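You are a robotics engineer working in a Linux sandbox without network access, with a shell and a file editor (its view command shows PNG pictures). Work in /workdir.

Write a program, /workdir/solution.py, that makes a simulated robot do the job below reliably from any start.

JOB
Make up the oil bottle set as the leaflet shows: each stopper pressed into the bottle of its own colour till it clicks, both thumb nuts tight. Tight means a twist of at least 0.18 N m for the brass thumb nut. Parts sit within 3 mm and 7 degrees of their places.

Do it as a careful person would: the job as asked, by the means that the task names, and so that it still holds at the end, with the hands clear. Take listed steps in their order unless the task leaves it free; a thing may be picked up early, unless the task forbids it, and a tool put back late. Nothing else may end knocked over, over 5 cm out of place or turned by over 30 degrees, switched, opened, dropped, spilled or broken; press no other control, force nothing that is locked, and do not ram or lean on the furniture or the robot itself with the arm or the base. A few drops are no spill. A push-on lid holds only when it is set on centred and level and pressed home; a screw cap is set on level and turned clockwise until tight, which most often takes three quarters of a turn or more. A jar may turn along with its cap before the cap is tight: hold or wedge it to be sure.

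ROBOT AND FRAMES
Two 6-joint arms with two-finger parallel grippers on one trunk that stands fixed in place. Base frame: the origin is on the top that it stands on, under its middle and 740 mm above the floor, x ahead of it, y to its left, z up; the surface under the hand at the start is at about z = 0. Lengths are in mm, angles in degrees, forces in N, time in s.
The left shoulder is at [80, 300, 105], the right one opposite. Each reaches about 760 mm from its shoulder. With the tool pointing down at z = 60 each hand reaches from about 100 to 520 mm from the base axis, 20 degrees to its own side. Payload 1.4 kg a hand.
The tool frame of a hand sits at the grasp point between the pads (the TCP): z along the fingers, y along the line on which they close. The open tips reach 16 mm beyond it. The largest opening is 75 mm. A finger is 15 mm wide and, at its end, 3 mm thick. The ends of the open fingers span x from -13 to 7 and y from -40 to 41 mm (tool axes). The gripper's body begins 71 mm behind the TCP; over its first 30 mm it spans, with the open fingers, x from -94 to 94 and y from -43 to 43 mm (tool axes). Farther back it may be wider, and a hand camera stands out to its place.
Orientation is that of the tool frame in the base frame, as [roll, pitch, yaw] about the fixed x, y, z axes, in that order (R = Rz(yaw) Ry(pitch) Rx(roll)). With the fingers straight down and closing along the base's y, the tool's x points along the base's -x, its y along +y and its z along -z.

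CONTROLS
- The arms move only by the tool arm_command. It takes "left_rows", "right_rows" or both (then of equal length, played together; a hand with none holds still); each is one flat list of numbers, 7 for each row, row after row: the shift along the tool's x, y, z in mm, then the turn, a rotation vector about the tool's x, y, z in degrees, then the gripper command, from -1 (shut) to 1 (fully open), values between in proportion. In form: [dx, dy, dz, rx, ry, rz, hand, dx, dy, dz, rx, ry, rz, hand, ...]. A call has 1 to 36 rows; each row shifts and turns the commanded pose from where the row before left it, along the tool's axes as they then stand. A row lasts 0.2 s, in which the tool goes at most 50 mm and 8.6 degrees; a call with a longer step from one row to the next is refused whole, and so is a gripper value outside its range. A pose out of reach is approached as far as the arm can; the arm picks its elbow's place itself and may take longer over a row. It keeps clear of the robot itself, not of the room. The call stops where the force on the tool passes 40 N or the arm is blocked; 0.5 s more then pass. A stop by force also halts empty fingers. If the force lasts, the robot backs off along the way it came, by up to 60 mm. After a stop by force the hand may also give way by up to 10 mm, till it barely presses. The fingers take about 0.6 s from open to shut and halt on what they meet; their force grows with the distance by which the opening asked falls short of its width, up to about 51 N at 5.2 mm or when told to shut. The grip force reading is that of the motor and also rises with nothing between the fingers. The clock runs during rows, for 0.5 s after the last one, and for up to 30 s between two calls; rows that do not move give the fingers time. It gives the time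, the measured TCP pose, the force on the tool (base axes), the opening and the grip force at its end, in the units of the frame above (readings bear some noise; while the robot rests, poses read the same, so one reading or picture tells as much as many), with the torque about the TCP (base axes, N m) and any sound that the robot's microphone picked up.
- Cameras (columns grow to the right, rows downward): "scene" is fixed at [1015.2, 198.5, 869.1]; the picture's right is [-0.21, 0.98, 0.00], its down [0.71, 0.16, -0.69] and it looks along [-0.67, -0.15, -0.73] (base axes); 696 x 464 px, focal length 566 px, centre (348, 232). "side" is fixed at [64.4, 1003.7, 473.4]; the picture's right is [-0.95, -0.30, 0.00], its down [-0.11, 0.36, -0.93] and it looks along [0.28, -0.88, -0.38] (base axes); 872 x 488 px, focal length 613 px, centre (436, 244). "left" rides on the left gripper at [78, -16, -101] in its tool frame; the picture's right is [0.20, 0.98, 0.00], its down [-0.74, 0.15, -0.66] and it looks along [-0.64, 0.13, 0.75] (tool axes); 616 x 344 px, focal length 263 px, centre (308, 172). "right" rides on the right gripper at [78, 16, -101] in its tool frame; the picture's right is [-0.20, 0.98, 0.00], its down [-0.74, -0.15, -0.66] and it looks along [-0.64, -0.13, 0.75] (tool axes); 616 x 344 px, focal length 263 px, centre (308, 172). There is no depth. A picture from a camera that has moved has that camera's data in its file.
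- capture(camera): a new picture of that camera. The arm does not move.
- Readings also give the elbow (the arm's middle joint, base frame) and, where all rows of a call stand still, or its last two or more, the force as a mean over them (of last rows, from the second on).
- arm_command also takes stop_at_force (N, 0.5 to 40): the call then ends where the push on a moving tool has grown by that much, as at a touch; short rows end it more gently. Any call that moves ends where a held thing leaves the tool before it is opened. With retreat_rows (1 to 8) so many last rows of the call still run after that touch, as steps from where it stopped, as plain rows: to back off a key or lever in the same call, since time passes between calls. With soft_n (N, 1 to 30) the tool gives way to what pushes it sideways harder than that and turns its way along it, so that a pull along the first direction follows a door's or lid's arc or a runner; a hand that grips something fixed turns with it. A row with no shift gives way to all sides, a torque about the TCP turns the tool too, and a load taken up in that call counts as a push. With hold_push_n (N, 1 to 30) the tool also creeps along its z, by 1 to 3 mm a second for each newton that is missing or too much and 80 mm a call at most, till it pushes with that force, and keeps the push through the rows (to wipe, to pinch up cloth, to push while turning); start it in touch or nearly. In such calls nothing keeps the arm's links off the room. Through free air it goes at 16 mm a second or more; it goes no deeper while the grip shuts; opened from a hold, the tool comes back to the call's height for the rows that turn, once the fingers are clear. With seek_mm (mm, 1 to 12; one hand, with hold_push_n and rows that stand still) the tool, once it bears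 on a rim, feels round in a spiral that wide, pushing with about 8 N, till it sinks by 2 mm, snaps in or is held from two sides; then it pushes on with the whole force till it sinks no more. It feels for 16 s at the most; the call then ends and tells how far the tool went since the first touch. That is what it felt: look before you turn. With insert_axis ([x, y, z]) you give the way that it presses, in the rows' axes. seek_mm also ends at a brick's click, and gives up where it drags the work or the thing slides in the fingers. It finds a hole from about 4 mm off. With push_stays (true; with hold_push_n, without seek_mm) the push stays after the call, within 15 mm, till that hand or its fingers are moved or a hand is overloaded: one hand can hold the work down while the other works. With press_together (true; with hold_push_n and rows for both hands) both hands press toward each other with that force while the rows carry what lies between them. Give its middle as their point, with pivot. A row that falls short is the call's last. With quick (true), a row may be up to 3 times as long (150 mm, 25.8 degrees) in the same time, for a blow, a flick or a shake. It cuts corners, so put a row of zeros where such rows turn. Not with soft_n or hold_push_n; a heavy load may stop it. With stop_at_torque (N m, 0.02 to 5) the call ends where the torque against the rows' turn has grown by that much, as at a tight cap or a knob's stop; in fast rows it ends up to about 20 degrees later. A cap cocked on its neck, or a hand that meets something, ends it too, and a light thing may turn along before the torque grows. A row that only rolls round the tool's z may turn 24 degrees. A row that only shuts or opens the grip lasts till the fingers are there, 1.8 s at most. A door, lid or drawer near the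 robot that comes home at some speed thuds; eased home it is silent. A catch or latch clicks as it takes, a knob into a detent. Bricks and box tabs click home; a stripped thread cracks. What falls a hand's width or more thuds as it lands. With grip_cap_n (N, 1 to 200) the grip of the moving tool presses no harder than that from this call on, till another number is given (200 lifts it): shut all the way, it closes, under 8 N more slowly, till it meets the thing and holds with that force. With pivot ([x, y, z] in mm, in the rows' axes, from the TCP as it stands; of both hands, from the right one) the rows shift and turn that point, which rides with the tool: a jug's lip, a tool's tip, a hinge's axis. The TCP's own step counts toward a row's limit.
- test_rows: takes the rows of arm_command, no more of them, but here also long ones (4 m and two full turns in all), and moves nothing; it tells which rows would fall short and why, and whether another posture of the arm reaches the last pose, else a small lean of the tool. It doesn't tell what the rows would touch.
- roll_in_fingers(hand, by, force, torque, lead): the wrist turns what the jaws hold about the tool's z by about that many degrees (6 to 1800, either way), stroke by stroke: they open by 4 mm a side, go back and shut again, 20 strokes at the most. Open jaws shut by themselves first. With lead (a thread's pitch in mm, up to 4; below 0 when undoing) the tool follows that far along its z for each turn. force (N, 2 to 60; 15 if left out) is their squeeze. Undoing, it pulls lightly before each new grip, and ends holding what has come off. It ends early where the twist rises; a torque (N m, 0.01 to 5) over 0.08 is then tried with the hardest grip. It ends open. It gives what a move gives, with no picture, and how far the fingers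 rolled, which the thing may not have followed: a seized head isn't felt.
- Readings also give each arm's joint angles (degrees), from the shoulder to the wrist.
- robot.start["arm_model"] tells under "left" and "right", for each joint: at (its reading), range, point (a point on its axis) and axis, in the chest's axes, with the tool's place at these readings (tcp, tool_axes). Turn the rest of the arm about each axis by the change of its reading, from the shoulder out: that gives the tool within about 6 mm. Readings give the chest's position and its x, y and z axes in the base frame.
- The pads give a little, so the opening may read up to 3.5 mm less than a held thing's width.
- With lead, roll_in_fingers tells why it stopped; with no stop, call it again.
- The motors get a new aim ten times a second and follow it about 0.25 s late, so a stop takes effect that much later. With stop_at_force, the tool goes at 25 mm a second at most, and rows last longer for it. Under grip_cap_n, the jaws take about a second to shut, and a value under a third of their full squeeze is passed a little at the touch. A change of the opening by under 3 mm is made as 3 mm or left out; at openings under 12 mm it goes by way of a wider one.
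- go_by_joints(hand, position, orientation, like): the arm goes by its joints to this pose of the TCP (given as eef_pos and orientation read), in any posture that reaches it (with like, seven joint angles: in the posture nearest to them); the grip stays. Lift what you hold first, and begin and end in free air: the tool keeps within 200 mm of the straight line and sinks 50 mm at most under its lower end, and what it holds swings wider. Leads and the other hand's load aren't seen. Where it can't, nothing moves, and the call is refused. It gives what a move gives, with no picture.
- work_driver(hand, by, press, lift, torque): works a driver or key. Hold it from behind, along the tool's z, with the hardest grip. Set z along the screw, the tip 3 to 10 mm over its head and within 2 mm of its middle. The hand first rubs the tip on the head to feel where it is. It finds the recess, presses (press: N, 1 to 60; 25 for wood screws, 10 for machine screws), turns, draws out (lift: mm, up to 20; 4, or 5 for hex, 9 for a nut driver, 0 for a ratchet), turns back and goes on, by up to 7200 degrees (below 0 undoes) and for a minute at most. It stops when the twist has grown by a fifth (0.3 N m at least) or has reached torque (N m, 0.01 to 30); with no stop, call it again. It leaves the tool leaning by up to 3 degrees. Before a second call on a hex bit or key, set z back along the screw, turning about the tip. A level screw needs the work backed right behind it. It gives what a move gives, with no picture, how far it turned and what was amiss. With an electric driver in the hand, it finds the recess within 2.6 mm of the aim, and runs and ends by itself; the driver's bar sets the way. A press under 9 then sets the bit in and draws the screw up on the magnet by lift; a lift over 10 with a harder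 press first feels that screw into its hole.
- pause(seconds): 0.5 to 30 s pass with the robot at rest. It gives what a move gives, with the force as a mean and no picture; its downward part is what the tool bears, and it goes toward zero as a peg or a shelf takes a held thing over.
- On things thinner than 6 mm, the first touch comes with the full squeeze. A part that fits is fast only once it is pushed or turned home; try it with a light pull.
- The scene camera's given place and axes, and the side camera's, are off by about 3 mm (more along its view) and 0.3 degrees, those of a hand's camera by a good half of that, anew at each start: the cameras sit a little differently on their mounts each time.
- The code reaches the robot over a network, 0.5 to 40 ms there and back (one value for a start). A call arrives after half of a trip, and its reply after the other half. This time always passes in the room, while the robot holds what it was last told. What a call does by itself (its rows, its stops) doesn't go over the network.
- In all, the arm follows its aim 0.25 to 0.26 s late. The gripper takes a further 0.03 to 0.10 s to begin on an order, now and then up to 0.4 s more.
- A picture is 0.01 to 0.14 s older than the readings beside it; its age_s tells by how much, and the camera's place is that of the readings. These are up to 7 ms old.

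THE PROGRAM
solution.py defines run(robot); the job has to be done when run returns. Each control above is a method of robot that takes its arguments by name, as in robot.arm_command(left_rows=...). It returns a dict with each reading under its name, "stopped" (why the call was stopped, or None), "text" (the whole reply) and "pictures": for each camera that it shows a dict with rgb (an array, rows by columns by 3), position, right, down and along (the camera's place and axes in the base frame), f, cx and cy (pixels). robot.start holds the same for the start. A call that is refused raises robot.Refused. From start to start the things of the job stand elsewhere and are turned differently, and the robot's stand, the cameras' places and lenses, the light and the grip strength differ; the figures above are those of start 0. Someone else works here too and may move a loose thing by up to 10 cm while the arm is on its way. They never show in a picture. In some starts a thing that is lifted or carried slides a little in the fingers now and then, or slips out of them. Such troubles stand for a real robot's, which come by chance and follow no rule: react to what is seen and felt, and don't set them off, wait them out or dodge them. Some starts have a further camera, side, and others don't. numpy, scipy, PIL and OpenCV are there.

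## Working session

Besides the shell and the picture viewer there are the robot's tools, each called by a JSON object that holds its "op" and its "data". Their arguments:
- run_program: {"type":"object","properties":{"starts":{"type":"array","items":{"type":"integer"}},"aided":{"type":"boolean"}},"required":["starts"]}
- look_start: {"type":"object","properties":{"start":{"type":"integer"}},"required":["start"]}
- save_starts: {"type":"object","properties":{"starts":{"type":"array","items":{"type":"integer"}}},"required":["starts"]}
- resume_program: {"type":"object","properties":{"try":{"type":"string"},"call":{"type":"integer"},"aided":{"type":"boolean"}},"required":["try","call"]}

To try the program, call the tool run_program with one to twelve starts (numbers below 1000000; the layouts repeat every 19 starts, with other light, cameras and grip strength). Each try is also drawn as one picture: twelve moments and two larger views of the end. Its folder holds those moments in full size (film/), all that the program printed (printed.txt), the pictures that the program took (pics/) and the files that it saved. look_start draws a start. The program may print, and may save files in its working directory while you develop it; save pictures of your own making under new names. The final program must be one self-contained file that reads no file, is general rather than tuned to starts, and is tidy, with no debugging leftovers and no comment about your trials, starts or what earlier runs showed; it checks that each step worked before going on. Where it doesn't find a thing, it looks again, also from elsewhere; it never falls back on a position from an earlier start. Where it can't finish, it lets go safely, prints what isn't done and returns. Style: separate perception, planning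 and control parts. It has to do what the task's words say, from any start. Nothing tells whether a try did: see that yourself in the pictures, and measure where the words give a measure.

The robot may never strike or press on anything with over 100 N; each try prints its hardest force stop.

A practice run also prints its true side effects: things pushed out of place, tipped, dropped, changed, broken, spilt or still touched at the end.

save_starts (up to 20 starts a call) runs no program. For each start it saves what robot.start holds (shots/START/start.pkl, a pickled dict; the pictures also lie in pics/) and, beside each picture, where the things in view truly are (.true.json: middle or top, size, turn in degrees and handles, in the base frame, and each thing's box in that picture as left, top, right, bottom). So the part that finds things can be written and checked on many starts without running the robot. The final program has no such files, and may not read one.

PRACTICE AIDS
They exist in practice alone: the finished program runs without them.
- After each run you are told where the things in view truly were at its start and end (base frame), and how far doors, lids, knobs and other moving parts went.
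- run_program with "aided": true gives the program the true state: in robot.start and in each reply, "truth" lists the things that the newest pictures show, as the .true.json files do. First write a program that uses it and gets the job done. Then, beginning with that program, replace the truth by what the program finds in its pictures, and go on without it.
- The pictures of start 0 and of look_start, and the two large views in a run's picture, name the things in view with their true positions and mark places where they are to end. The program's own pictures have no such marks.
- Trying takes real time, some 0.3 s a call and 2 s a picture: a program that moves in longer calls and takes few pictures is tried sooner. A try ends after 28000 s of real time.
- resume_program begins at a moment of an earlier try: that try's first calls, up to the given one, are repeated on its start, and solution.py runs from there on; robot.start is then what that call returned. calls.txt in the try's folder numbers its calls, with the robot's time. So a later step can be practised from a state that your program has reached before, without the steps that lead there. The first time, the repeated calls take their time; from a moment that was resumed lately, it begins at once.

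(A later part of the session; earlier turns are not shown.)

```bash
cd /workdir && cat src/g_plan.py src/h_control.py
```

```text
# ======================================================================
# Planning: room to move in, and ways through it
# ======================================================================
FAR = 45.0
JOINT_WEIGHTS = np.array([1.0, 1.0, 0.9, 0.6, 0.5, 0.35])


class Space:
    """The room that an arm has, with its fingers so far open and a load (kind, pose in the tool).

    Obstacles are pairs of kind and pose."""

    def __init__(self, world, arm, obstacles, opening, load=None, company=True):
        self.arm, self.load, self.opening = arm, load, round(opening)
        self.most_lean = load[0].most_lean * RAD if load else 0
        self.held = hand_balls(arm.side, self.opening)
        self.tips = LINK_COUNT + np.flatnonzero(self.held[:, 2] > -10)
        if load:
            balls = load[0].balls
            self.held = np.vstack([self.held, np.c_[carry(load[1], balls[:, :3]), balls[:, 3]]])
        self.obstacles = [(kind, inverse(pose), carry(pose, kind.bounds)) for kind, pose in obstacles]
        other = next(other for other in world.arms.values() if other is not arm)
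        balls = world.robot_balls(other, None if company else parking(other.side))
        balls[LINK_COUNT:, 3] += 15
        self.balls = [MAST, np.vstack([foot_balls(other.side), balls[:LINK_COUNT], balls[LINK_COUNT::2]])]
        self.low, self.high = world.fence()

    def clearance(self, joints):
        """How far the arm stays from everything at these readings, up to FAR."""
        shape, joints = joints.shape[:-1], joints.reshape(-1, 6)
        result = np.full(len(joints), -99.0)
        usable = np.flatnonzero(joint_room(joints) > 0)
        for part in np.array_split(usable, len(usable) // 500 + 1) if len(usable) else ():
            result[part] = self.gaps(joints[part]).min(1)
        return np.minimum(result, FAR).reshape(shape)

    def gaps(self, joints):
        """The clearance of each ball of the arm, for each set of readings."""
        middles, radii = arm_balls(self.arm.side, self.arm.bent(joints), self.held)
        middles = carry(self.arm.base(), middles)
        gaps = middles[..., 2] - radii
        gaps[:, self.tips] += 10
        walls = np.minimum(middles[..., :2] - self.low, self.high - middles[..., :2]).min(-1)
        gaps = np.minimum(gaps, walls - radii + 15)
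        low, high = middles - (radii + FAR)[:, None], middles + (radii + FAR)[:, None]
        lowest, highest = low.min(1), high.max(1)

        def near(points):
            least, most = points.min(0), points.max(0)
            rows = np.flatnonzero(((lowest < most) & (highest > least)).all(1))
            row, ball = np.nonzero(((low[rows] < most) & (high[rows] > least)).all(2))
            return rows[row], ball

        for kind, back, bounds in self.obstacles:
            at = near(bounds)
            gaps[at] = np.minimum(gaps[at], kind.distance(carry(back, middles[at])) - radii[at[1]])
        for balls in self.balls:
            at = near(np.vstack([balls[:, :3] - balls[:, 3:], balls[:, :3] + balls[:, 3:]]))
            apart = (cdist(middles[at], balls[:, :3]) - balls[:, 3]).min(1)
            gaps[at] = np.minimum(gaps[at], apart - radii[at[1]] - 10)
        own = np.concatenate([np.tile(foot_balls(self.arm.side)[:, :3], (len(joints), 1, 1)),
                              middles[:, :5]], 1)
        bulk = LINK_COUNT + np.flatnonzero(self.held[:, 3] > 4)
        apart = np.linalg.norm(middles[:, bulk, None] - own[:, None], axis=-1).min(-1)
        gaps[:, bulk] = np.minimum(gaps[:, bulk], apart - radii[bulk] - 36)
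        return np.c_[gaps, 4 + 2 * room_to_itself(self.arm.side, joints, self.opening)]

    def lean(self, joints):
        """By how much the load leans from upright."""
        return np.arccos(np.clip(self.arm.tool_at(joints)[..., 2, :3] @ self.load[1][:3, 2], -1, 1))


def joint_distance(first, second):
    return np.linalg.norm((first - second) * JOINT_WEIGHTS, axis=-1)


LIFTS = np.array([(0, -1, 0, 0, 0, 0), (0, 0, -1, 0, 0, 0), (0, -1, 0.7, 0, 0, 0),
                  (0, -0.4, -0.8, 1.2, 0, 0)])


def within_range(joints, room=0.1 * RAD):
    return np.clip(joints, JOINT_LOW + room, JOINT_HIGH - room)


def stations(start, goal, count, width):
    """Joint angles that a way might pass: some lifted off its ends, and some at random."""
    random = np.random.default_rng(count)
    lifts = np.vstack([LIFTS * size * RAD for size in (5, 11, 19, 30)])
    part = np.clip(random.uniform(-0.3, 1.3, (count, 1)), 0, 1)
    scatter = random.normal(size=(count, 6)) * random.uniform(0, width * RAD, (count, 1))
    scatter += LIFTS[random.integers(0, 4, count)] * random.uniform(0, 2 * width * RAD, (count, 1))
    return within_range(np.vstack([start + lifts, goal + lifts,
                                   start + (goal - start) * part + scatter]), 1.5 * RAD)


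def find_way(space, start, goal):
    """Waypoints in joint space that lead to the goal with room to spare; None if none is found."""
    ends = np.array([start, goal])
    at_ends = space.gaps(ends)
    at_ends = np.minimum(at_ends - 1, at_ends * 0.8)
    least_room = min(joint_room(ends).min(), 0) - 0.1 * RAD
    most_lean = max(space.most_lean, space.lean(ends).max() + 2 * RAD) if space.most_lean else 0

    def want(joints, margin):
        """How much room is lacking at each of these joint angles; near the ends less will do."""
        away = joint_distance(joints[:, None], ends)[..., None] / RAD
        lack = (np.minimum(margin, (at_ends + 0.6 * away).min(1)) - space.gaps(joints)).max(1)
        lack = np.maximum(lack, (least_room - joint_room(joints)) / RAD)
        return np.maximum(lack, (space.lean(joints) - most_lean) / RAD) if most_lean else lack

    for margin, count, width in ((22, 0, 0), (22, 200, 14), (15, 600, 25), (9, 900, 30), (4, 999, 15)):
        nodes = stations(start, goal, count, width)
        nodes = np.vstack([ends, nodes[want(nodes, margin + 4) < 0][:160]])
        lengths = joint_distance(nodes[:, None], nodes)
        costs, checked = lengths + 0.08, set()
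        for _ in range(100):
            total, before = dijkstra(costs, indices=0, return_predecessors=True)
            if not np.isfinite(total[1]):
                break
            route = [1]
            while route[0] != 0:
                route.insert(0, before[route[0]])
            for edge in sorted(set(zip(route[:-1], route[1:])) - checked):
                joints = np.linspace(*nodes[list(edge)], int(lengths[edge] / (1.5 * RAD)) + 3)
                lack = want(joints, margin)
                if lack.max() > 0:
                    away = joint_distance(nodes, joints[lack.argmax()])
                    costs += 0.15 * (away[:, None] + away < 1.02 * lengths)
                    costs[edge] = costs[edge[::-1]] = np.inf
                    break
                checked.add(edge)
            else:
                return nodes[route[1:]]
    return None


def parking(side):
    """Joint angles at which an arm is high out of the other one's way."""
    return np.array([20 * side, -25, -25, -10, 0, 0]) * RAD


def lookout(side):
    """Joint angles from which the hand's camera overlooks its side of the table."""
    return np.array([10 * side, -46, 16, -4, -30 * side, 90 * side]) * RAD
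# ======================================================================
# Control: driving the arms
# ======================================================================
STICKING = np.array([0.18, 0.3, 0.25, 0.3, 0.25, 0.22]) * RAD
FADING = (2.2, -2.0, 1.7, -1.45, 1.2, -1.0, 0.8, -0.55, 0.3, 0)


class Setback(Exception):
    """A step went wrong in a way that a new attempt may mend."""


class Hand:
    """Drives one arm through joint angles, given as its readings should show them.

    The joints stick and trail their command, so fine moves shake them a little and lead them
    by the lag that was last seen."""

    def __init__(self, robot, world, arm):
        self.robot, self.world, self.arm = robot, world, arm
        self.aim, self.width, self.lag = arm.reading.copy(), 75.0, np.zeros(6)
        self.weight, self.sounds = 0.0, []

    def joints(self):
        return joints_for(self.arm.side, self.arm.reading)

    def command(self):
        return joints_for(self.arm.side, self.aim)

    def send(self, joints, width=None, **options):
        """Plays commanded joint angles, one set a row; tells whether all rows were played."""
        if not np.isfinite(joints).all():
            raise Setback("that is out of the %s arm's reach" % self.arm.name)
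        self.width = float(np.clip(self.width if width is None else width, 0, 75))
        rows, aims = [], [self.aim]
        for aim in tool_pose(self.arm.side, np.array(joints)):
            size = np.linalg.norm(step_between(aims[-1], aim).reshape(2, 3), axis=1)
            for left in range(int(max(size / (8.4 * RAD, 49))) + 1, 0, -1):
                step = step_between(aims[-1], aim) / left
                angles, way = (step[:3] / RAD).round(2), step[3:].round(1)
                rows.append([*way, *angles, self.width / 37.5 - 1])
                aims.append(nudged(aims[-1], np.r_[angles * RAD, way]))
        for first in range(0, len(rows), 36):
            flat = np.ravel(rows[first:first + 36]).tolist()
            reply = self.robot.arm_command(**{self.arm.name + "_rows": flat}, **options)
            self.world.read(reply)
            self.aim = aims[min(first + 36, len(rows))]
            self.sounds += re.findall(r"\w+", str(reply.get("heard", "")))
            say(*[line for line in reply["text"].split("\n") if "heard" in line or "stopped" in line or "out of reach" in line])
            if reply["stopped"]:
                self.anchor(reply)
                raise Setback("the %s arm was %s" % (self.arm.name, reply["stopped"]))
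            if "out of reach" in reply["text"]:
                self.anchor(reply)
                return False
        return True

    def anchor(self, reply):
        """Makes the command known again, after the robot has cut some rows short."""
        name, self.aim = self.arm.name, self.arm.reading.copy()
        with contextlib.suppress(self.robot.Refused):
            self.world.read(self.robot.go_by_joints(
                hand=name, position=list(reply[name + "_eef_pos"]),
                orientation=list(reply[name + "_orientation"]),
                like=list(reply[name + "_joint angles"])))

    def led(self, joints, push=0.0):
        """The command that holds these angles against the load's weight and pushes down there."""
        force = np.multiply.outer(push - self.weight, UP)
        return joints + self.lag - giving_way(self.arm.side, joints, force)

    def travel(self, path, width=None, pace=1.0):
        """Goes briskly through waypoints, easing into each."""
        rows, start = [], self.command()
        for end in self.led(np.asarray(path)):
            poses = tool_pose(self.arm.side, np.linspace(start, end, 12))
            steps = np.linalg.norm(step_between(poses[:-1], poses[1:]).reshape(-1, 2, 3), axis=2)
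            count = int(17 / pace * (steps / (8 * RAD, 44)).max()) + 2
            part = np.linspace(0, 1, count + 1)[1:, None]
            rows += list(start + (end - start) * part ** 2 * (3 - 2 * part))
            start = end
        self.send(rows + rows[-1:], width)
        if self.distance_to(path[-1]) > 25:
            raise Setback("the %s arm was held up on its way" % self.arm.name)

    def distance_to(self, joints):
        """How far the hand is from its pose at these joint angles, in mm, turning counted in."""
        step = step_between(self.arm.reading, tool_pose(self.arm.side, np.nan_to_num(joints)))
        return np.linalg.norm(step[3:]) + 100 * np.linalg.norm(step[:3])

    def check_near(self, target):
        """Fine moves aren't planned round obstacles, so they have to be short."""
        if self.distance_to(target) > 75:
            raise Setback("the %s hand is too far from its work" % self.arm.name)

    def settle(self, target, width=None, strength=1.0):
        """Goes the short way to joint angles in free air and shakes the joints into place."""
        self.check_near(target)
        goal = self.led(target)
        way = np.where(goal > self.command(), 1, -1)
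        count = int(joint_distance(target, self.joints()) / (1.5 * RAD))
        rows = list(np.linspace(self.command(), goal, count + 1)[1:])
        rows += [goal + way * STICKING * size for size in FADING if abs(size) <= 2.2 * strength]
        if self.send(rows, width):
            self.lag += 0.3 * np.clip(target - self.joints(), -0.4 * RAD, 0.4 * RAD)

    def glide(self, targets, width=None, shake=1.3, push=0.0):
        """Goes through joint angles, one set a row, keeping the joints from sticking."""
        self.check_near(targets[0])
        signs = (-1) ** (np.arange(len(targets))[:, None] + np.array([0, 0, 1, 0, 0, 1]))
        goals = self.led(targets, push)
        rows = list(goals + signs * STICKING * shake)
        tail = [goals[-1] + signs[-1] * STICKING * shake * size for size in (-0.7, 0.4, 0)]
        return self.send(rows + (tail if shake else rows[-1:]), width)

    def grip(self, width, force=200):
        return self.send([self.command()] * (4 if width or force == 200 else 6), width, grip_cap_n=force)
```

```bash
cd /workdir && cat src/g_quest.py
```

```text
# ======================================================================
# Planning: grasps and seats
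# ======================================================================
POINTING_DOWN = frame(np.diag([-1.0, 1.0, -1.0]))


def holding(point, tilt, depth, spin=0):
    """The tool's pose in a thing's axes, when a point of the thing lies so deep between the pads.
    It is spun about the thing's z and tilted about the line on which the fingers close (above
    zero lifts the camera's side)."""
    return (shift(*point) @ turn(2, spin * RAD) @ POINTING_DOWN @ turn(1, tilt * RAD)
            @ shift(1, 0, -depth))


class Grasps:
    """The ways to hold a kind of thing.

    spare: the gap on each side of it while the fingers are open.
    lift: how far the hand goes straight up from it."""

    def __init__(self, kind, width, spare, lift, depth, points, spins, tilts, cost):
        self.kind, self.spare, self.lift = kind, spare, lift
        self.turns = turn(2, np.arange(kind.turns) * 2 * np.pi / kind.turns)
        self.tools, self.costs, self.widths = np.zeros((0, 4, 4)), np.zeros(0), np.zeros(0)
        body = hand_balls(1, width + 2 * spare)
        for point, spin, tilt in itertools.product(points, spins, tilts):
            tool = holding(point, tilt, depth, spin)
            if (kind.distance(carry(tool, body[:, :3])) - body[:, 3]).min() > min(spare - 1, 4):
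                self.add(tool, cost(point, tilt), width)

    def add(self, tool, cost, width):
        self.tools = np.concatenate([self.tools, tool[None]])
        self.costs, self.widths = np.r_[self.costs, cost], np.r_[self.widths, width]


@functools.cache
def grasps_of(name):
    kind, sort = KINDS[name], name.split()[-1]
    tilts = range(-50, 31, 5)

    def upright(point, tilt):
        return (tilt / 35) ** 2 + (min(tilt + 15, 0) / 16) ** 2

    if sort == "divider":
        points = [(x, 0, 50) for x in (-48, -44, -40, -36, -20, 20, 36, 40, 44, 48)]
        return Grasps(kind, 2 * kind.halves[0, 1], 8, 26, 6, points, [0], tilts[2:],
                      lambda point, tilt: (tilt / 30) ** 2 + (point[0] / 35) ** 2)
    if sort == "bottle":
        return Grasps(kind, 23.6, 8, 34, 2, [(0, 0, 114)], range(0, 90, 15), tilts[::2], upright)
    if sort == "collar":
        return Grasps(kind, 39.8, 6, 24, 8, [(0, 0, 7.5)], [0], tilts, upright)
    if sort == "nut":
        return Grasps(kind, 25, 7, 24, 8, [(0, 0, 11)], [0], tilts,
                      lambda point, tilt: (tilt / 50) ** 2)
    if sort == "handle":
        points = [(x, 0, 7) for x in (-30, 0, 30)]
        return Grasps(kind, 22, 7, 24, 7, points, [0], range(-50, 41, 5),
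                      lambda point, tilt: (tilt / 50) ** 2 + (point[0] / 40) ** 2)
    if sort == "stopper":
        grasps = Grasps(kind, 26.2, 7, 30, 6, [(0, 0, 8)], [0], range(-150, 151, 6),
                        lambda point, tilt: min(((tilt + 20) / 50) ** 2, 3))
        for end in (-1, 1):
            grasps.add(shift(z=1) @ turn(0, end * np.pi / 2) @ shift(1, 0, -7), 5, 34)
        return grasps
    points = [(x, y, 34) for x in (-45, -24, 24, 45) for y in (-62.5, 62.5)]
    return Grasps(kind, 11, 8, 34, 2, points, [0], tilts,
                  lambda point, tilt: (tilt / 40) ** 2 + (point[0] / 30) ** 2)


def stand_costs(space, tools, lift, least=1):
    """How awkward it is to bring the tool straight down to these poses from so high above."""
    costs = np.full(tools.shape[:-2], np.inf)
    open_to = (tools[..., 2, 2] < -0.15) & (np.abs(tools[..., 2, 1]) < 0.6)
    tools, heights = tools[open_to], np.linspace(0, lift, int(lift / 25) + 2)
    joints = space.arm.joints_to(moved(tools, heights[:, None, None] * UP))
    room = joint_room(joints).min(0)
    clearance = np.where(room > (0.9 + 0.3 * least) * RAD, FAR, -99.0)
    for level in joints:
        left = clearance > least
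        clearance[left] = np.minimum(clearance[left], space.clearance(level[left]))
    costs[open_to] = np.where(clearance > least, 12 * np.exp(-clearance.clip(-9) / 5)
                              + 12 * np.exp(-room.clip(0) / (2.5 * RAD)) + 14 * tools[:, 2, 1] ** 2, np.inf)
    return costs


class Seat:
    """Where a thing of some name belongs: a pose in its support's axes, or on the table.

    gates: the heights over that pose at which it has to find its way into something.
    play: how far it may be off sideways there.
    early: how far above that pose the fingers have to let it go.
    beside: other things that help to see where it is."""

    def __init__(self, name, support, pose, gates=(), play=3.0, early=0, beside=()):
        self.name, self.support, self.pose, self.beside = name, support, pose, beside
        self.gates, self.play, self.early = gates, play, early
        self.lift = max(gates, default=20) + 5
        self.holder, self.fast, self.turned = None, False, 0.0

    def is_filled(self):
        return bool(self.holder and self.holder.found and self.holder.parent is self.support)

    def is_done(self):
        return self.is_filled() and (self.fast or not self.name.endswith(("stopper", "nut")))

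    def place(self, layout=None):
        """The seated thing's pose in the room."""
        if self.support is None:
            return self.pose
        return (layout[self.support] if layout else self.support.where()) @ self.pose

    def lowest(self, layout=None):
        return moved(self.place(layout), self.early * UP)


CELLS = {"black": (29.5, 30), "green": (-29.5, 30), "blue": (29.5, -30), "white": (-29.5, -30)}


def seats_of(world):
    """The seats in the order of the leaflet; the caddy's label faces along its -y."""
    caddy, bottles = world["caddy"], [world[colour + " bottle"] for colour in COLOURS]
    return [Seat("pale divider", caddy, shift(z=9), [36], 0.4, 14),
            Seat("dark divider", caddy, shift(z=9) @ turn(2, np.pi / 2), [56, 36, 28], 0.6),
            *[Seat(colour + " bottle", caddy, shift(*CELLS[colour], 9), [56, 36], 1.5)
              for colour in COLOURS],
            *[Seat("collar", bottle, shift(z=91.5), [36.5], 1.2, 6) for bottle in bottles],
            *[Seat(colour + " stopper", bottle, shift(z=128), [16], 1.2)
              for colour, bottle in zip(COLOURS, bottles)],
            Seat("handle", caddy, shift(z=184.2), [25], 0.8),
            *[Seat("nut", caddy, shift(x, 0, 203), [6.2], 0.4, 0, [world["handle"]]) for x in STUDS]]


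# ======================================================================
# Planning: which arm takes what where
# ======================================================================
Move = collections.namedtuple("Move", "cost arm thing hold width spare seat")
NO_MOVE = Move(np.inf, *[None] * 6)
NARROW = 3.5
DETOUR = 9.0
OUT_OF_THE_WAY = shift(z=-999)


def cheapest(moves):
    return min(moves, key=lambda move: move.cost, default=NO_MOVE)


def wariness(thing, arm, tools):
    """A cost for tool poses like those in which an arm has failed at a thing."""
    return sum(2 + 7 * np.exp(((tools[..., :3, :3] * tool[:3, :3]).sum((-1, -2)) - 3) / 0.15)
               for fumbler, tool in thing.fumbles if fumbler is arm)


def is_loose(thing):
    """Whether a thing is one of the parts that may stand anywhere on the table."""
    return thing.name.split()[-1] in ("bottle", "collar", "nut", "stopper")


class Planner:
    """Plans on a layout: the things' poses, as they are or as they might be."""

    def __init__(self, world, layout=None, reserved=()):
        self.world, self.arms, self.reserved = world, list(world.arms.values()), list(reserved)
        self.layout = layout or {thing: thing.where() for thing in world.things if thing.met}

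    def after(self, thing, pose):
        return Planner(self.world, {**self.layout, thing: pose}, self.reserved)

    def obstacles(self, but=None):
        return [(thing.kind, pose) for thing, pose in self.layout.items()
                if thing is not but and but not in thing.carriers()]

    def space(self, arm, opening, but=None, company=False):
        """An arm's room among all things but one, the other arm being parked; in company, with
        that thing in the hand and the other arm where it is."""
        load = (but.kind, but.pose) if company and but else None
        return Space(self.world, arm, self.obstacles(but), opening, load, company)

    def stands(self, arm, thing, pose, lift, spare, usable=True, least=1):
        """For each way to hold a thing at a pose: the least cost, and the tool in its axes."""
        grasps = grasps_of(thing.name)
        holds = grasps.turns[None] @ grasps.tools[:, None]
        costs = np.full(holds.shape[:2], np.inf)
        for width in set(grasps.widths[usable & (grasps.widths > 0)]):
            chosen = usable & (grasps.widths == width)
            costs[chosen] = stand_costs(self.space(arm, width + 2 * spare, thing),
                                        pose @ holds[chosen], lift, least)
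        return costs.min(1), holds[np.arange(len(holds)), costs.argmin(1)]

    def picks(self, arm, thing):
        """The costs, holds and spare openings for picking a thing up, narrow in a tight place."""
        grasps, pose = grasps_of(thing.name), self.layout[thing]
        costs, holds = self.stands(arm, thing, pose, grasps.lift, grasps.spare)
        tight, others = self.stands(arm, thing, pose, grasps.lift, NARROW, costs > 8, -1.5)
        narrow = tight + 4 < costs
        holds = np.where(narrow[:, None, None], others, holds)
        costs = np.minimum(tight + 4, costs) + grasps.costs + wariness(thing, arm, pose @ holds)
        return costs, holds, np.where(narrow, NARROW, grasps.spare)

    def settings(self, arm, thing, seat, usable=True):
        """The cost of seating a thing, for each way to hold it."""
        return self.stands(arm, thing, seat.lowest(self.layout), seat.lift - seat.early, NARROW,
                           usable)[0]

    def direct(self, thing, seat, picks=None):
        """The best move by which one arm takes a thing to a seat."""
        moves = []
        for arm in self.arms:
            costs, holds, spares = picks[arm] if picks else self.picks(arm, thing)
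            costs = costs + self.settings(arm, thing, seat, np.isfinite(costs))
            best = costs.argmin()
            moves.append(Move(costs[best], arm, thing, holds[best],
                              grasps_of(thing.name).widths[best], spares[best], seat))
        return cheapest(moves)

    def spots(self, thing, centre, count):
        """Free seats on the table for a thing, well apart, those near a place first."""
        places = np.mgrid[130:481:20, -440:441:20, 12:13].reshape(3, -1).T
        room = np.min([kind.distance(carry(inverse(pose), places))
                       for kind, pose in self.obstacles(thing) + self.reserved], 0)
        room -= np.linalg.norm(thing.kind.bounds[:, :2], axis=1).max()
        feet = cdist(places[:, :2], [(60, 300), (60, -300), (-60, 0)]).min(1)
        costs = np.linalg.norm(places[:, :2] - centre, axis=1) / 60 + 14 * np.exp(-room / 22)
        costs[(room < 12) | (feet < 190)] = np.inf
        rests = thing.kind.rests
        yaws = np.arange(0, 360 / (1 if len(rests) > 1 else thing.kind.turns), 30) * RAD
        poses = [turn(2, yaw) @ rest for yaw in yaws for rest in rests]
        seats = []
        while len(seats) < count * len(poses) and np.isfinite(costs.min()):
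            place = places[costs.argmin()]
            costs += 4 * ramp(np.linalg.norm(places - place, axis=1), 110, 0) + 9 * (places == place).all(1)
            seats += [Seat(thing.name, None, shift(*place[:2]) @ pose) for pose in poses]
        return seats

    def onward(self, thing, seat):
        """A function that tells the cost of taking a thing from a spot to its seat."""
        grasps = grasps_of(thing.name)
        ends = {arm: self.settings(arm, thing, seat) + grasps.costs for arm in self.arms}

        def cost(spot):
            return min((end + self.stands(arm, thing, spot.pose, grasps.lift, grasps.spare,
                                          np.isfinite(end))[0]).min() for arm, end in ends.items())
        return cost

    def relay(self, thing, seat, centre=(300, 0)):
        """The best move that sets a thing on the table where it is easier to take to its seat."""
        picks, best = {arm: self.picks(arm, thing) for arm in self.arms}, NO_MOVE
        least = min(costs.min() for costs, _, _ in picks.values())
        if not np.isfinite(least):
            return best
        onward = self.onward(thing, seat) if seat else lambda spot: 0
        spots = self.spots(thing, centre, 10)
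        for k, spot in enumerate(spots):
            if k > 0.3 * len(spots) and best.cost < least + DETOUR + 13:
                break
            move = self.direct(thing, spot, picks)
            cost = move.cost + DETOUR + 3 * k / len(spots)
            if cost < best.cost:
                best = cheapest([best, move._replace(cost=cost + onward(spot))])
        return best

    def next_move(self, things, seat):
        best = cheapest([self.direct(thing, seat) for thing in things])
        if best.cost > DETOUR + 5:
            best = cheapest([best] + [self.relay(thing, seat) for thing in things])
        return best

    def setting(self, arm, thing, seat, least=-3):
        """The cost of seating a thing as it is held, and the best turn about its own z."""
        turns = grasps_of(thing.name).turns
        costs = stand_costs(self.space(arm, arm.opening + 2 * NARROW, thing),
                            seat.lowest() @ turns @ inverse(thing.pose), seat.lift - seat.early, least)
        return costs.min(), turns[costs.argmin()]

    def regrip(self, thing):
        """The best move that takes hold of a thing where it is."""
        moves = []
        for arm in self.arms:
            costs, holds, spares = self.picks(arm, thing)
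            best = costs.argmin()
            moves.append(Move(costs[best], arm, thing, holds[best],
                              grasps_of(thing.name).widths[best], spares[best], None))
        return cheapest(moves)

    def swing(self, nut):
        """The move that takes hold of a nut on its stud for the longest clockwise stroke,
        and the angle of that stroke."""
        angles, best = np.arange(72) * 5 * RAD, (NO_MOVE, 0)
        for arm, tilt in itertools.product(self.arms, (-25, -30, -35, -40, -45)):
            holds = turn(2, -angles) @ holding((0, 0, 11.5), tilt, 9)
            space, tools = self.space(arm, 37, nut), self.layout[nut] @ holds
            costs = stand_costs(space, moved(tools, -2 * UP), 6, 2)
            for start in np.flatnonzero(np.isfinite(stand_costs(space, tools, 24))):
                count = np.argmin(np.roll(np.isfinite(costs), -start))
                cost = np.roll(costs, -start)[:count].sum() / max(count, 1) / 3 + 200 / (count + 0.1)
                cost += wariness(nut, arm, tools[start])
                if count > 3 and cost < best[0].cost:
                    best = Move(cost, arm, nut, holds[start], 25, 6, None), angles[count - 1]
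        return best

    def resting_place(self, arm, thing, seat=None):
        """A spot on the table for a held thing, from where it can go on to its seat; or None."""
        onward = self.onward(thing, seat) if seat else lambda spot: 0
        spots = self.spots(thing, (300, 60 * arm.side), 10)
        costs = np.array([self.setting(arm, thing, spot, 1)[0] for spot in spots])
        costs = [cost + min(onward(spot), 50) if np.isfinite(cost) else cost
                 for cost, spot in zip(costs, spots)]
        return spots[np.argmin(costs)] if np.isfinite(min(costs, default=np.inf)) else None

    def outlook(self, seats, cleared=(), limit=np.inf):
        """How awkward it will be to fill these seats, once some things have been cleared away."""
        planner, total = self, 0.0
        spare = [thing for thing in self.layout if self.world["caddy"] not in thing.carriers()]
        for thing in cleared:
            planner = planner.after(thing, OUT_OF_THE_WAY)
        for seat in seats:
            thing = next((thing for thing in spare if thing.name == seat.name), None)
            if thing and total < limit:
                spare.remove(thing)
                grasps = grasps_of(seat.name)
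                picks = [grasps.costs if thing in cleared else planner.picks(arm, thing)[0]
                         for arm in self.arms]
                relayed = grasps.costs + np.min(picks) + DETOUR * (1 if is_loose(thing) else 4)
                if "stopper" in seat.name:
                    relayed[np.abs(grasps.tools[:, 2, 2]) > np.cos(40 * RAD)] = np.inf
                total += min(90, *[(planner.settings(arm, thing, seat) + np.minimum(costs, relayed)).min()
                                   for arm, costs in zip(self.arms, picks)])
                planner = planner.after(thing, seat.place(planner.layout))
        return total

    def in_the_way(self, pose, margin):
        """The things that would be closer than a margin to the caddy at this pose."""
        ground = carry(pose, np.mgrid[-94:95:23.5, -68:69:17, 6:7].reshape(3, -1).T)
        return [thing for thing, place in self.layout.items() if thing.name != "caddy"
                and thing.kind.distance(carry(inverse(place), ground)).min() < margin]

    def caddy_stands(self, count):
        """Poses for the caddy that promise to suit both arms, and what has to make way there."""
        x, y, yaw = np.mgrid[210:421:20, -200:181:20, 0:180:10].reshape(3, -1)
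        costs = 0
        for arm in self.arms:
            askew = np.abs(wrapped(yaw - np.arctan2(y - 300 * arm.side, x - 60) / RAD, 180))
            far = np.hypot(x - 60, y - 300 * arm.side)
            costs += np.minimum((np.maximum(far - 340, 0) / 35) ** 2 + (np.minimum(far - 270, 0) / 25) ** 2
                                + ((askew - 45) / 14) ** 2, 16)
        backs = inverse(frame(None, np.c_[x, y, 0 * x]) @ turn(2, yaw * RAD))
        for thing, pose in self.layout.items():
            if thing.name not in ("caddy", "leaflet") and not thing.carriers():
                points = carry(backs, carry(pose, thing.kind.balls[:, :3]))[..., :2]
                gap = np.linalg.norm(np.maximum(np.abs(points) - (94, 68), 0), axis=-1)
                gap = (gap - thing.kind.balls[:, 3]).min(1)
                costs += ramp(gap, 45, 15) * 4 if is_loose(thing) else ramp(gap, 60, 15) * 4 + 99 * (gap < 15)
        for _ in range(count):
            best = costs.argmin()
            costs += 5 * ramp(np.hypot(np.hypot(x - x[best], y - y[best]),
                                       3 * wrapped(yaw - yaw[best], 180)), 90, 0)
            pose = inverse(backs[best])
            yield pose, self.in_the_way(pose, 16)

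    def better_stand(self, seats):
        """A seat on the table to which the caddy should be moved first; None if it stands well."""
        caddy = self.world["caddy"]
        best, least = None, self.outlook(seats) - DETOUR
        picks = {arm: self.picks(arm, caddy) for arm in self.arms}
        for pose, blockers in self.caddy_stands(14):
            cleared = Planner(self.world, {**self.layout, **dict.fromkeys(blockers, OUT_OF_THE_WAY)})
            total = cleared.direct(caddy, Seat("caddy", None, pose), picks).cost + DETOUR * len(blockers)
            if total < least and all(is_loose(thing) for thing in blockers):
                if np.cos(yaw_of(pose) - yaw_of(self.layout[caddy])) < 0:
                    pose = pose @ turn(2, np.pi)
                total += self.after(caddy, pose).outlook(seats, blockers, least - total)
                if total < least:
                    best, least = Seat("caddy", None, pose), total
        return best

    def viewpoint(self, arm, points, near, distance, opening=75, held=None, lowest=0):
        """Joint angles not far from `near` at which the hand's camera sees these points well."""
        random = np.random.default_rng(self.world.pictures_taken)
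        joints = near + random.normal(size=(6000, 6)) / JOINT_WEIGHTS * random.uniform(0, 0.5, (6000, 1))
        joints = joints[joint_room(joints) > 2 * RAD]
        camera, tools = self.world.cameras[arm.name], arm.tool_at(joints)
        backs = inverse(tools @ camera.pose)
        seen = carry(backs, points.mean(0))
        costs = (2 * joint_distance(joints, near) + 9 * (tools[:, 2, 3] < lowest)
                 + 2 * np.abs(np.log(np.linalg.norm(seen, axis=1) / distance))
                 + 3 * np.linalg.norm((unit(seen) - unit((0, -0.1, 1))) * (0.6, 1, 1), axis=1))
        space = self.space(arm, opening, held)
        if held:
            space = Space(self.world, arm, self.obstacles(held), opening, (held.kind, held.pose), False)
        if space.most_lean:
            costs += 9 * (space.lean(joints) > space.most_lean - 3 * RAD)
        best = np.argsort(costs)[:250]
        best = best[space.clearance(joints[best]) > 32][:25]
        lens = camera.lens(opening)
        others = [thing for thing, pose in self.layout.items()
                  if np.median(thing.kind.distance(carry(inverse(pose), points))) > 2]
        for k in best:
            shown = carry(backs[k], points)
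            things = [(thing.kind, inverse(camera.pose) @ held.pose if thing is held
                       else backs[k] @ self.layout[thing]) for thing in others]
            costs[k] += 6 * (1 - np.mean(lens.shows(shown) & unhidden(shown, things)))
        return joints[best[costs[best].argmin()]] if len(best) else None
```

```bash
cd /workdir && cat src/j_job.py
```

```text
# ======================================================================
# Control: moving about, taking and setting down
# ======================================================================
class Worker:
    """One arm with its hand and camera, and the simple things that it can do."""

    def __init__(self, robot, world, arm, crew):
        self.world, self.arm, self.crew = world, arm, crew
        self.hand, self.low = Hand(robot, world, arm), False
        self.origin = self.width = None

    def load(self):
        return next((thing for thing in self.world.known() if thing.parent is self.arm), None)

    def go(self, goal, width=None):
        """Goes to joint angles by a free way, after the other arm has parked."""
        for other in self.crew.values():
            if other is not self:
                other.park()
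        self.move(goal, width)

    def park(self):
        if joint_distance(self.arm.joints, parking(self.arm.side)) > 3 * RAD:
            self.move(parking(self.arm.side))

    def move(self, goal, width=None):
        thing, opening = self.load(), max(self.arm.opening, width or 0)
        space = Planner(self.world).space(self.arm, opening, thing, True)
        way = find_way(space, self.hand.joints(), goal) if joint_room(goal) > -0.5 * RAD else None
        if way is None:
            raise Setback("no free way for the %s arm" % self.arm.name)
        self.hand.travel(way, width, 0.7 if thing else 1.0)

    def over(self, tool, least, most):
        """The joint angles that hold the tool as high over a pose as is handy."""
        joints = self.arm.joints_to(moved(tool, np.linspace(most, least, 8)[:, None] * UP))
        return joints[np.argmax(np.minimum(joint_room(joints), 1.5 * RAD))]

    def line(self, tool, start, end, step):
        """The joint angles, a row apart, on an upright line through a tool pose."""
        heights = np.linspace(start, end, int(abs(end - start) / step) + 2)[1:]
        joints = self.arm.joints_to(moved(tool, heights[:, None] * UP))
        joints = joints[joint_room(joints) > -1.5 * RAD]
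        if not len(joints):
            raise Setback("that is out of the %s arm's reach" % self.arm.name)
        return within_range(joints, 0.3 * RAD)

    def hover(self, tool, height):
        self.hand.settle(self.line(tool, height + 1, height, 9)[-1])

    def rise(self, least, most, width=None):
        """Lifts the tool straight up."""
        tool, self.low = self.arm.where(), False
        top = self.arm.tool_at(self.over(tool, least, most))[2, 3] - tool[2, 3]
        self.hand.glide(self.line(tool, 0, np.nan_to_num(top, nan=least), 6), width, 0.8)

    def sight(self, *things, nudges=(0, 3, 10), everywhere=False):
        """Looks at things through the hand's camera, and through the others if it misses one.
        Gives those that none has seen."""
        missed = set(things)
        for name in sorted(self.world.cameras, key=lambda name: name != self.arm.name):
            if name == self.arm.name or (missed or everywhere) and self.world.faces(name, things[-1]):
                fits = self.world.look(name, *things, extras=max(0, 3 - len(things)), nudges=nudges)
                missed -= {thing for thing, fit in zip(things, fits) if fit}
        return missed

    def view(self, points, near, distance, lowest=0):
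        """Takes the hand's camera to where it sees these points; tells whether it could."""
        held = self.load()
        goal = Planner(self.world).viewpoint(self.arm, points, near, distance,
                                             self.arm.opening if held else 75, held, lowest)
        if goal is not None:
            self.go(goal, None if held else 75)
        return goal is not None

    def examine(self, thing, near):
        """Has a close look at a thing from a little way off these joint angles."""
        if not self.view(thing.points(), near, 170 + thing.kind.size / 2):
            return
        world, family = self.world, [*thing.carriers(), thing]
        if len(family) == 1 and thing.kind.size < 150:
            fit = world.look(self.arm.name, thing, nudges=(0, 3, 10))[0]
            if world.recheck(world.picture, thing, fit) or fit is None:
                return
        elif thing not in self.sight(*family, nudges=(0, 3, 12, 45)):
            return
        elif len(family) > 1:
            world.judge(thing, world.look(self.arm.name, *family)[-1])
        raise Setback("the %s isn't where it was" % thing.name)

    def reach(self, move):
        """Brings the open fingers round a thing; gives the tool's pose in the thing's axes."""
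        arm, thing, hand = self.arm, move.thing, self.hand
        lift, first = grasps_of(thing.name).lift, thing.where()

        def tool():
            spin = yaw_of(inverse(thing.where()) @ first) if thing.kind.turns == 4 else 0
            return thing.where() @ turn(2, spin) @ move.hold

        hand.grip(move.width + 2 * move.spare)
        self.go(self.over(tool(), lift, lift + 20))
        for attempt in range(4):
            if thing in self.sight(*thing.carriers()[-1:], thing):
                raise Setback("the %s isn't where it was" % thing.name)
            if attempt and np.linalg.norm((tool() - arm.where())[:2, 3]) < 1.5:
                break
            self.hover(tool(), lift - 4)
        self.low, self.width = True, move.width
        hand.glide(self.line(tool(), lift - 4, 0, 4), shake=1.0)
        self.world.look(arm.name, thing, extras=1)
        if np.linalg.norm((tool() - arm.where())[:3, 3]) > 1.5:
            hand.settle(self.line(tool(), 1, 0, 9)[-1], strength=0.7)
        if np.linalg.norm((tool() - arm.where())[:3, 3] / (4, 4, 7.5)) > 1:
            thing.fumbles.append((arm, tool()))
            raise Setback("the %s hand doesn't get to the %s" % (arm.name, thing.name))
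        return inverse(thing.where()) @ tool()

    def take(self, move):
        """Picks a thing up."""
        thing, lift = move.thing, grasps_of(move.thing.name).lift
        hold = self.reach(move)
        self.origin = thing.parent, thing.pose, thing.freedom
        self.world.note_grasp(self.arm, thing, hold)
        self.hand.grip(0)
        say("gripped", thing.name, "opening", self.arm.opening)
        self.hand.weight = thing.kind.weight
        self.rise(lift, lift + 15)
        self.check_hold(thing)

    def holds(self):
        return -4.5 < self.arm.opening - self.width < 5

    def check_hold(self, thing, *others, everywhere=False):
        """Measures a held thing in the fingers, and other things beside it."""
        if not self.holds():
            raise Setback("the %s isn't in the fingers" % thing.name)
        missed = self.sight(*others, thing, nudges=(0, 2, 7), everywhere=everywhere)
        if others and set(others) <= missed:
            raise Setback("the %s isn't where it was" % others[-1].name)

    def open_up(self):
        self.hand.weight = 0.0
        self.hand.glide(self.hand.joints()[None], shake=0.7)
        self.hand.grip(self.width + 2 * NARROW + 1)

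    def let_go(self, thing, seat, spin):
        """Opens the fingers and notes the thing as lying in a seat."""
        self.open_up()
        self.world.note_release(thing, seat, spin)
        seat.holder, seat.turned = thing, 0.0

    def withdraw(self):
        """Makes ready for a new attempt: notes what has left the fingers and lifts the hand."""
        thing = self.load()
        if thing and not self.holds():
            self.hand.weight = 0.0
            thing.fumbles.append((self.arm, self.arm.where()))
            parent, pose, freedom = self.origin
            if parent and np.linalg.norm((parent.where() @ pose - thing.where())[:2, 3]) < 15:
                thing.put(parent, pose, 9 * freedom, freedom)
            else:
                self.world.lose(thing)
        if self.low:
            if not self.load():
                self.open_up()
            self.rise(30, 65)

    def press(self):
        """Presses down what the fingers hold, harder stroke by stroke; tells whether it clicked."""
        stroke = np.array([0.25, 0.5, 0.75, 0.92, 1, 1, 1, 0.7, 0.35, 0])
        joints = np.tile(self.hand.joints(), (len(stroke), 1))
        for force in (11, 15, 19, 23, 27, 31):
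            self.hand.sounds = []
            self.hand.glide(joints, shake=0.5, push=force * stroke)
            say("  pressed", force, self.hand.sounds, self.arm.reading[:3, 3], self.arm.force)
            if {"snap", "click"} & set(self.hand.sounds):
                return True
        return False


class Screwing:
    """Turns a nut clockwise on its stud, the hand swinging round it stroke by stroke."""

    TIGHT = 0.18

    def __init__(self, worker, seat, move, span):
        self.worker, self.arm, self.hand = worker, worker.arm, worker.hand
        self.seat, self.move, self.span, self.nut = seat, move, span, move.thing

    def joints(self, start, end):
        angles = np.linspace(start, end, int(abs(end - start) / (7.5 * RAD)) + 2)[1:]
        return within_range(self.arm.joints_to(self.nut.where() @ turn(2, -angles) @ self.move.hold))

    def grip(self, force):
        self.hand.grip(0, force)
        if not self.worker.holds():
            raise Setback("the nut isn't in the fingers")

    def run_down(self):
        """One stroke with a light grip, which slips once the nut is down."""
        self.grip(12)
        self.hand.glide(self.joints(0, self.span), shake=0.4, push=1.5)
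        return self.span

    def tighten(self):
        """One stroke with a hard grip, in steps that shorten as the twist grows.  Gives the angle
        turned, or None once the nut has borne well over the twist that makes it tight."""
        self.grip(200)
        angle, twists = 0.0, [0.0] * 5
        while angle < self.span - 3 * RAD:
            angle += np.clip((2.6 * self.TIGHT - twists[-1]) / STIFFNESS[-1], 0.8 * RAD, 3 * RAD)
            self.hand.glide(self.joints(angle, angle), shake=0.4, push=1.5)
            twists.append(self.arm.torque[2])
            say("   twist %.0f T %.2f" % (angle / RAD, twists[-1]), self.arm.force, self.arm.opening)
            if min(twists[-2:]) > 1.8 * self.TIGHT or np.mean(twists[-5:]) > 1.55 * self.TIGHT:
                return None
        return angle

    def swing_back(self, angle):
        world, nut, move = self.worker.world, self.nut, self.move
        self.hand.glide(self.joints(angle, angle), shake=0.4)
        self.hand.grip(move.width + 2 * move.spare)
        self.seat.turned += angle / (2 * np.pi)
        world.note_turn(nut, self.seat, angle)
        self.hand.glide(self.joints(angle, 0), shake=0.8)
        if nut in self.worker.sight(world["caddy"], world["handle"], nut, nudges=(0, 3)):
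            raise Setback("the nut isn't where it was")
        say("  stroke %.1f" % self.seat.turned, nut.pose[:3, 3], world["handle"].pose[:3, 3])
        if np.linalg.norm((nut.where() @ move.hold - self.arm.where())[:3, 3]) > 1.5:
            self.hand.settle(self.joints(0, 0)[0], strength=0.7)

    def carry_out(self):
        """Tells whether the nut came tight."""
        self.worker.reach(self.move)
        while self.seat.turned < THREAD_LENGTH / THREAD_PITCH:
            self.swing_back(self.run_down())
        for _ in range(int(4 * np.pi / self.span) + 1):
            angle = self.tighten()
            if angle is None:
                return True
            self.swing_back(angle)
        return False


class Insertion:
    """Brings a held thing down into its seat, by eye and by feel."""

    def __init__(self, worker, thing, seat, spin):
        self.worker, self.arm, self.hand = worker, worker.arm, worker.hand
        self.thing, self.seat, self.spin = thing, seat, spin
        self.supports = [*seat.support.carriers(), seat.support, *seat.beside] if seat.support else []

    def goal(self):
        return self.seat.place() @ self.spin

    def tool(self):
        return self.goal() @ inverse(self.thing.pose)

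    def above(self):
        return self.worker.over(self.tool(), self.seat.lift, self.seat.lift + 18)

    def look(self, everywhere=False):
        """Measures how far the thing is off sideways, at worst, and how high it is."""
        self.worker.check_hold(self.thing, *self.supports, everywhere=everywhere)
        points = self.thing.points()
        off = points - carry(self.goal() @ inverse(self.thing.where()), points)
        say("   miss", step_between(self.goal(), self.thing.where()) * DEG, "F", self.arm.force)
        return np.linalg.norm(off[:, :2], axis=1).max(), off[:, 2].mean()

    def lower(self, start, end, step, **options):
        self.hand.glide(self.worker.line(self.tool(), start, end, step), **options)

    def align(self, height):
        for _ in range(3):
            self.worker.hover(self.tool(), height)
            if self.look()[0] < self.seat.play + 0.5:
                break

    def feel(self, height, radius, phase):
        """Rubs the thing lightly round a spiral where it bears on a rim."""
        part = np.linspace(0, 1, 33)
        angle = phase + 2 * np.pi * (1.2 + radius / 2) * part ** 0.7
        offsets = np.c_[np.cos(angle), np.sin(angle), 0 * part] * radius * part[:, None] ** 0.6
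        twist = np.sin(17 * part) * 2 * radius / self.thing.kind.size * (self.thing.kind.turns < 24)
        tools = moved(self.goal() @ turn(2, twist) @ inverse(self.thing.pose), offsets + height * UP)
        joints = self.arm.joints_to(tools)
        usable = joint_room(joints) > 0
        if usable.any():
            self.hand.glide(joints[usable], shake=1.0, push=np.minimum(part * 20, 2.0)[usable])

    def note_inside(self):
        """Tells the filter that the thing is within its play of the seat, sideways."""
        support, belief = self.seat.support, self.thing.belief
        pose = belief.between(support, self.thing)[0]
        pose[:2, 3] = self.seat.pose[:2, 3]
        belief.observe(support, self.thing, pose,
                       np.diag([0, 0, 0, 1, 1, 0]) / (0.3 + 0.7 * self.seat.play) ** 2)

    def pass_gate(self, gate, height):
        """Gets the thing past one rim, from a height over it; gives the height that it reaches."""
        for attempt in range(6):
            if not gate + 3 < height < gate + 9:
                self.lower(height, gate + 4, 5)
            if attempt or gate == self.seat.gates[0]:
                self.align(gate + 4)
            self.lower(gate + 4, max(gate - 9, -2), 1.3)
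            self.arm.strain(1.5)
            height = self.look()[1]
            if height > gate - 3:
                height = self.look(everywhere=True)[1]
                self.feel(height - 1, min(2 + attempt, 5), 2.4 * attempt)
                self.arm.strain(1.5)
                height = self.look()[1]
                say("  felt")
            say("  gate", gate, "height %.1f" % height)
            if height < gate - 3:
                self.note_inside()
                return height
        raise Setback("the %s doesn't go in" % self.thing.name)

    def carry_out(self):
        self.worker.go(self.above())
        height = self.look(everywhere=bool(self.supports))[1]
        self.worker.low = True
        for gate in self.seat.gates:
            height = self.pass_gate(gate, height)
        rests = self.seat.support and not self.seat.early
        self.lower(height, self.seat.early - (4.5 if rests else 2), 3.5)
        self.arm.strain(1.5)
        height = self.look()[1] - self.seat.early
        say("  down %.1f" % height)
        if height > 7 or rests and height < -3:
            raise Setback("the %s doesn't come to rest in its place" % self.thing.name)
```

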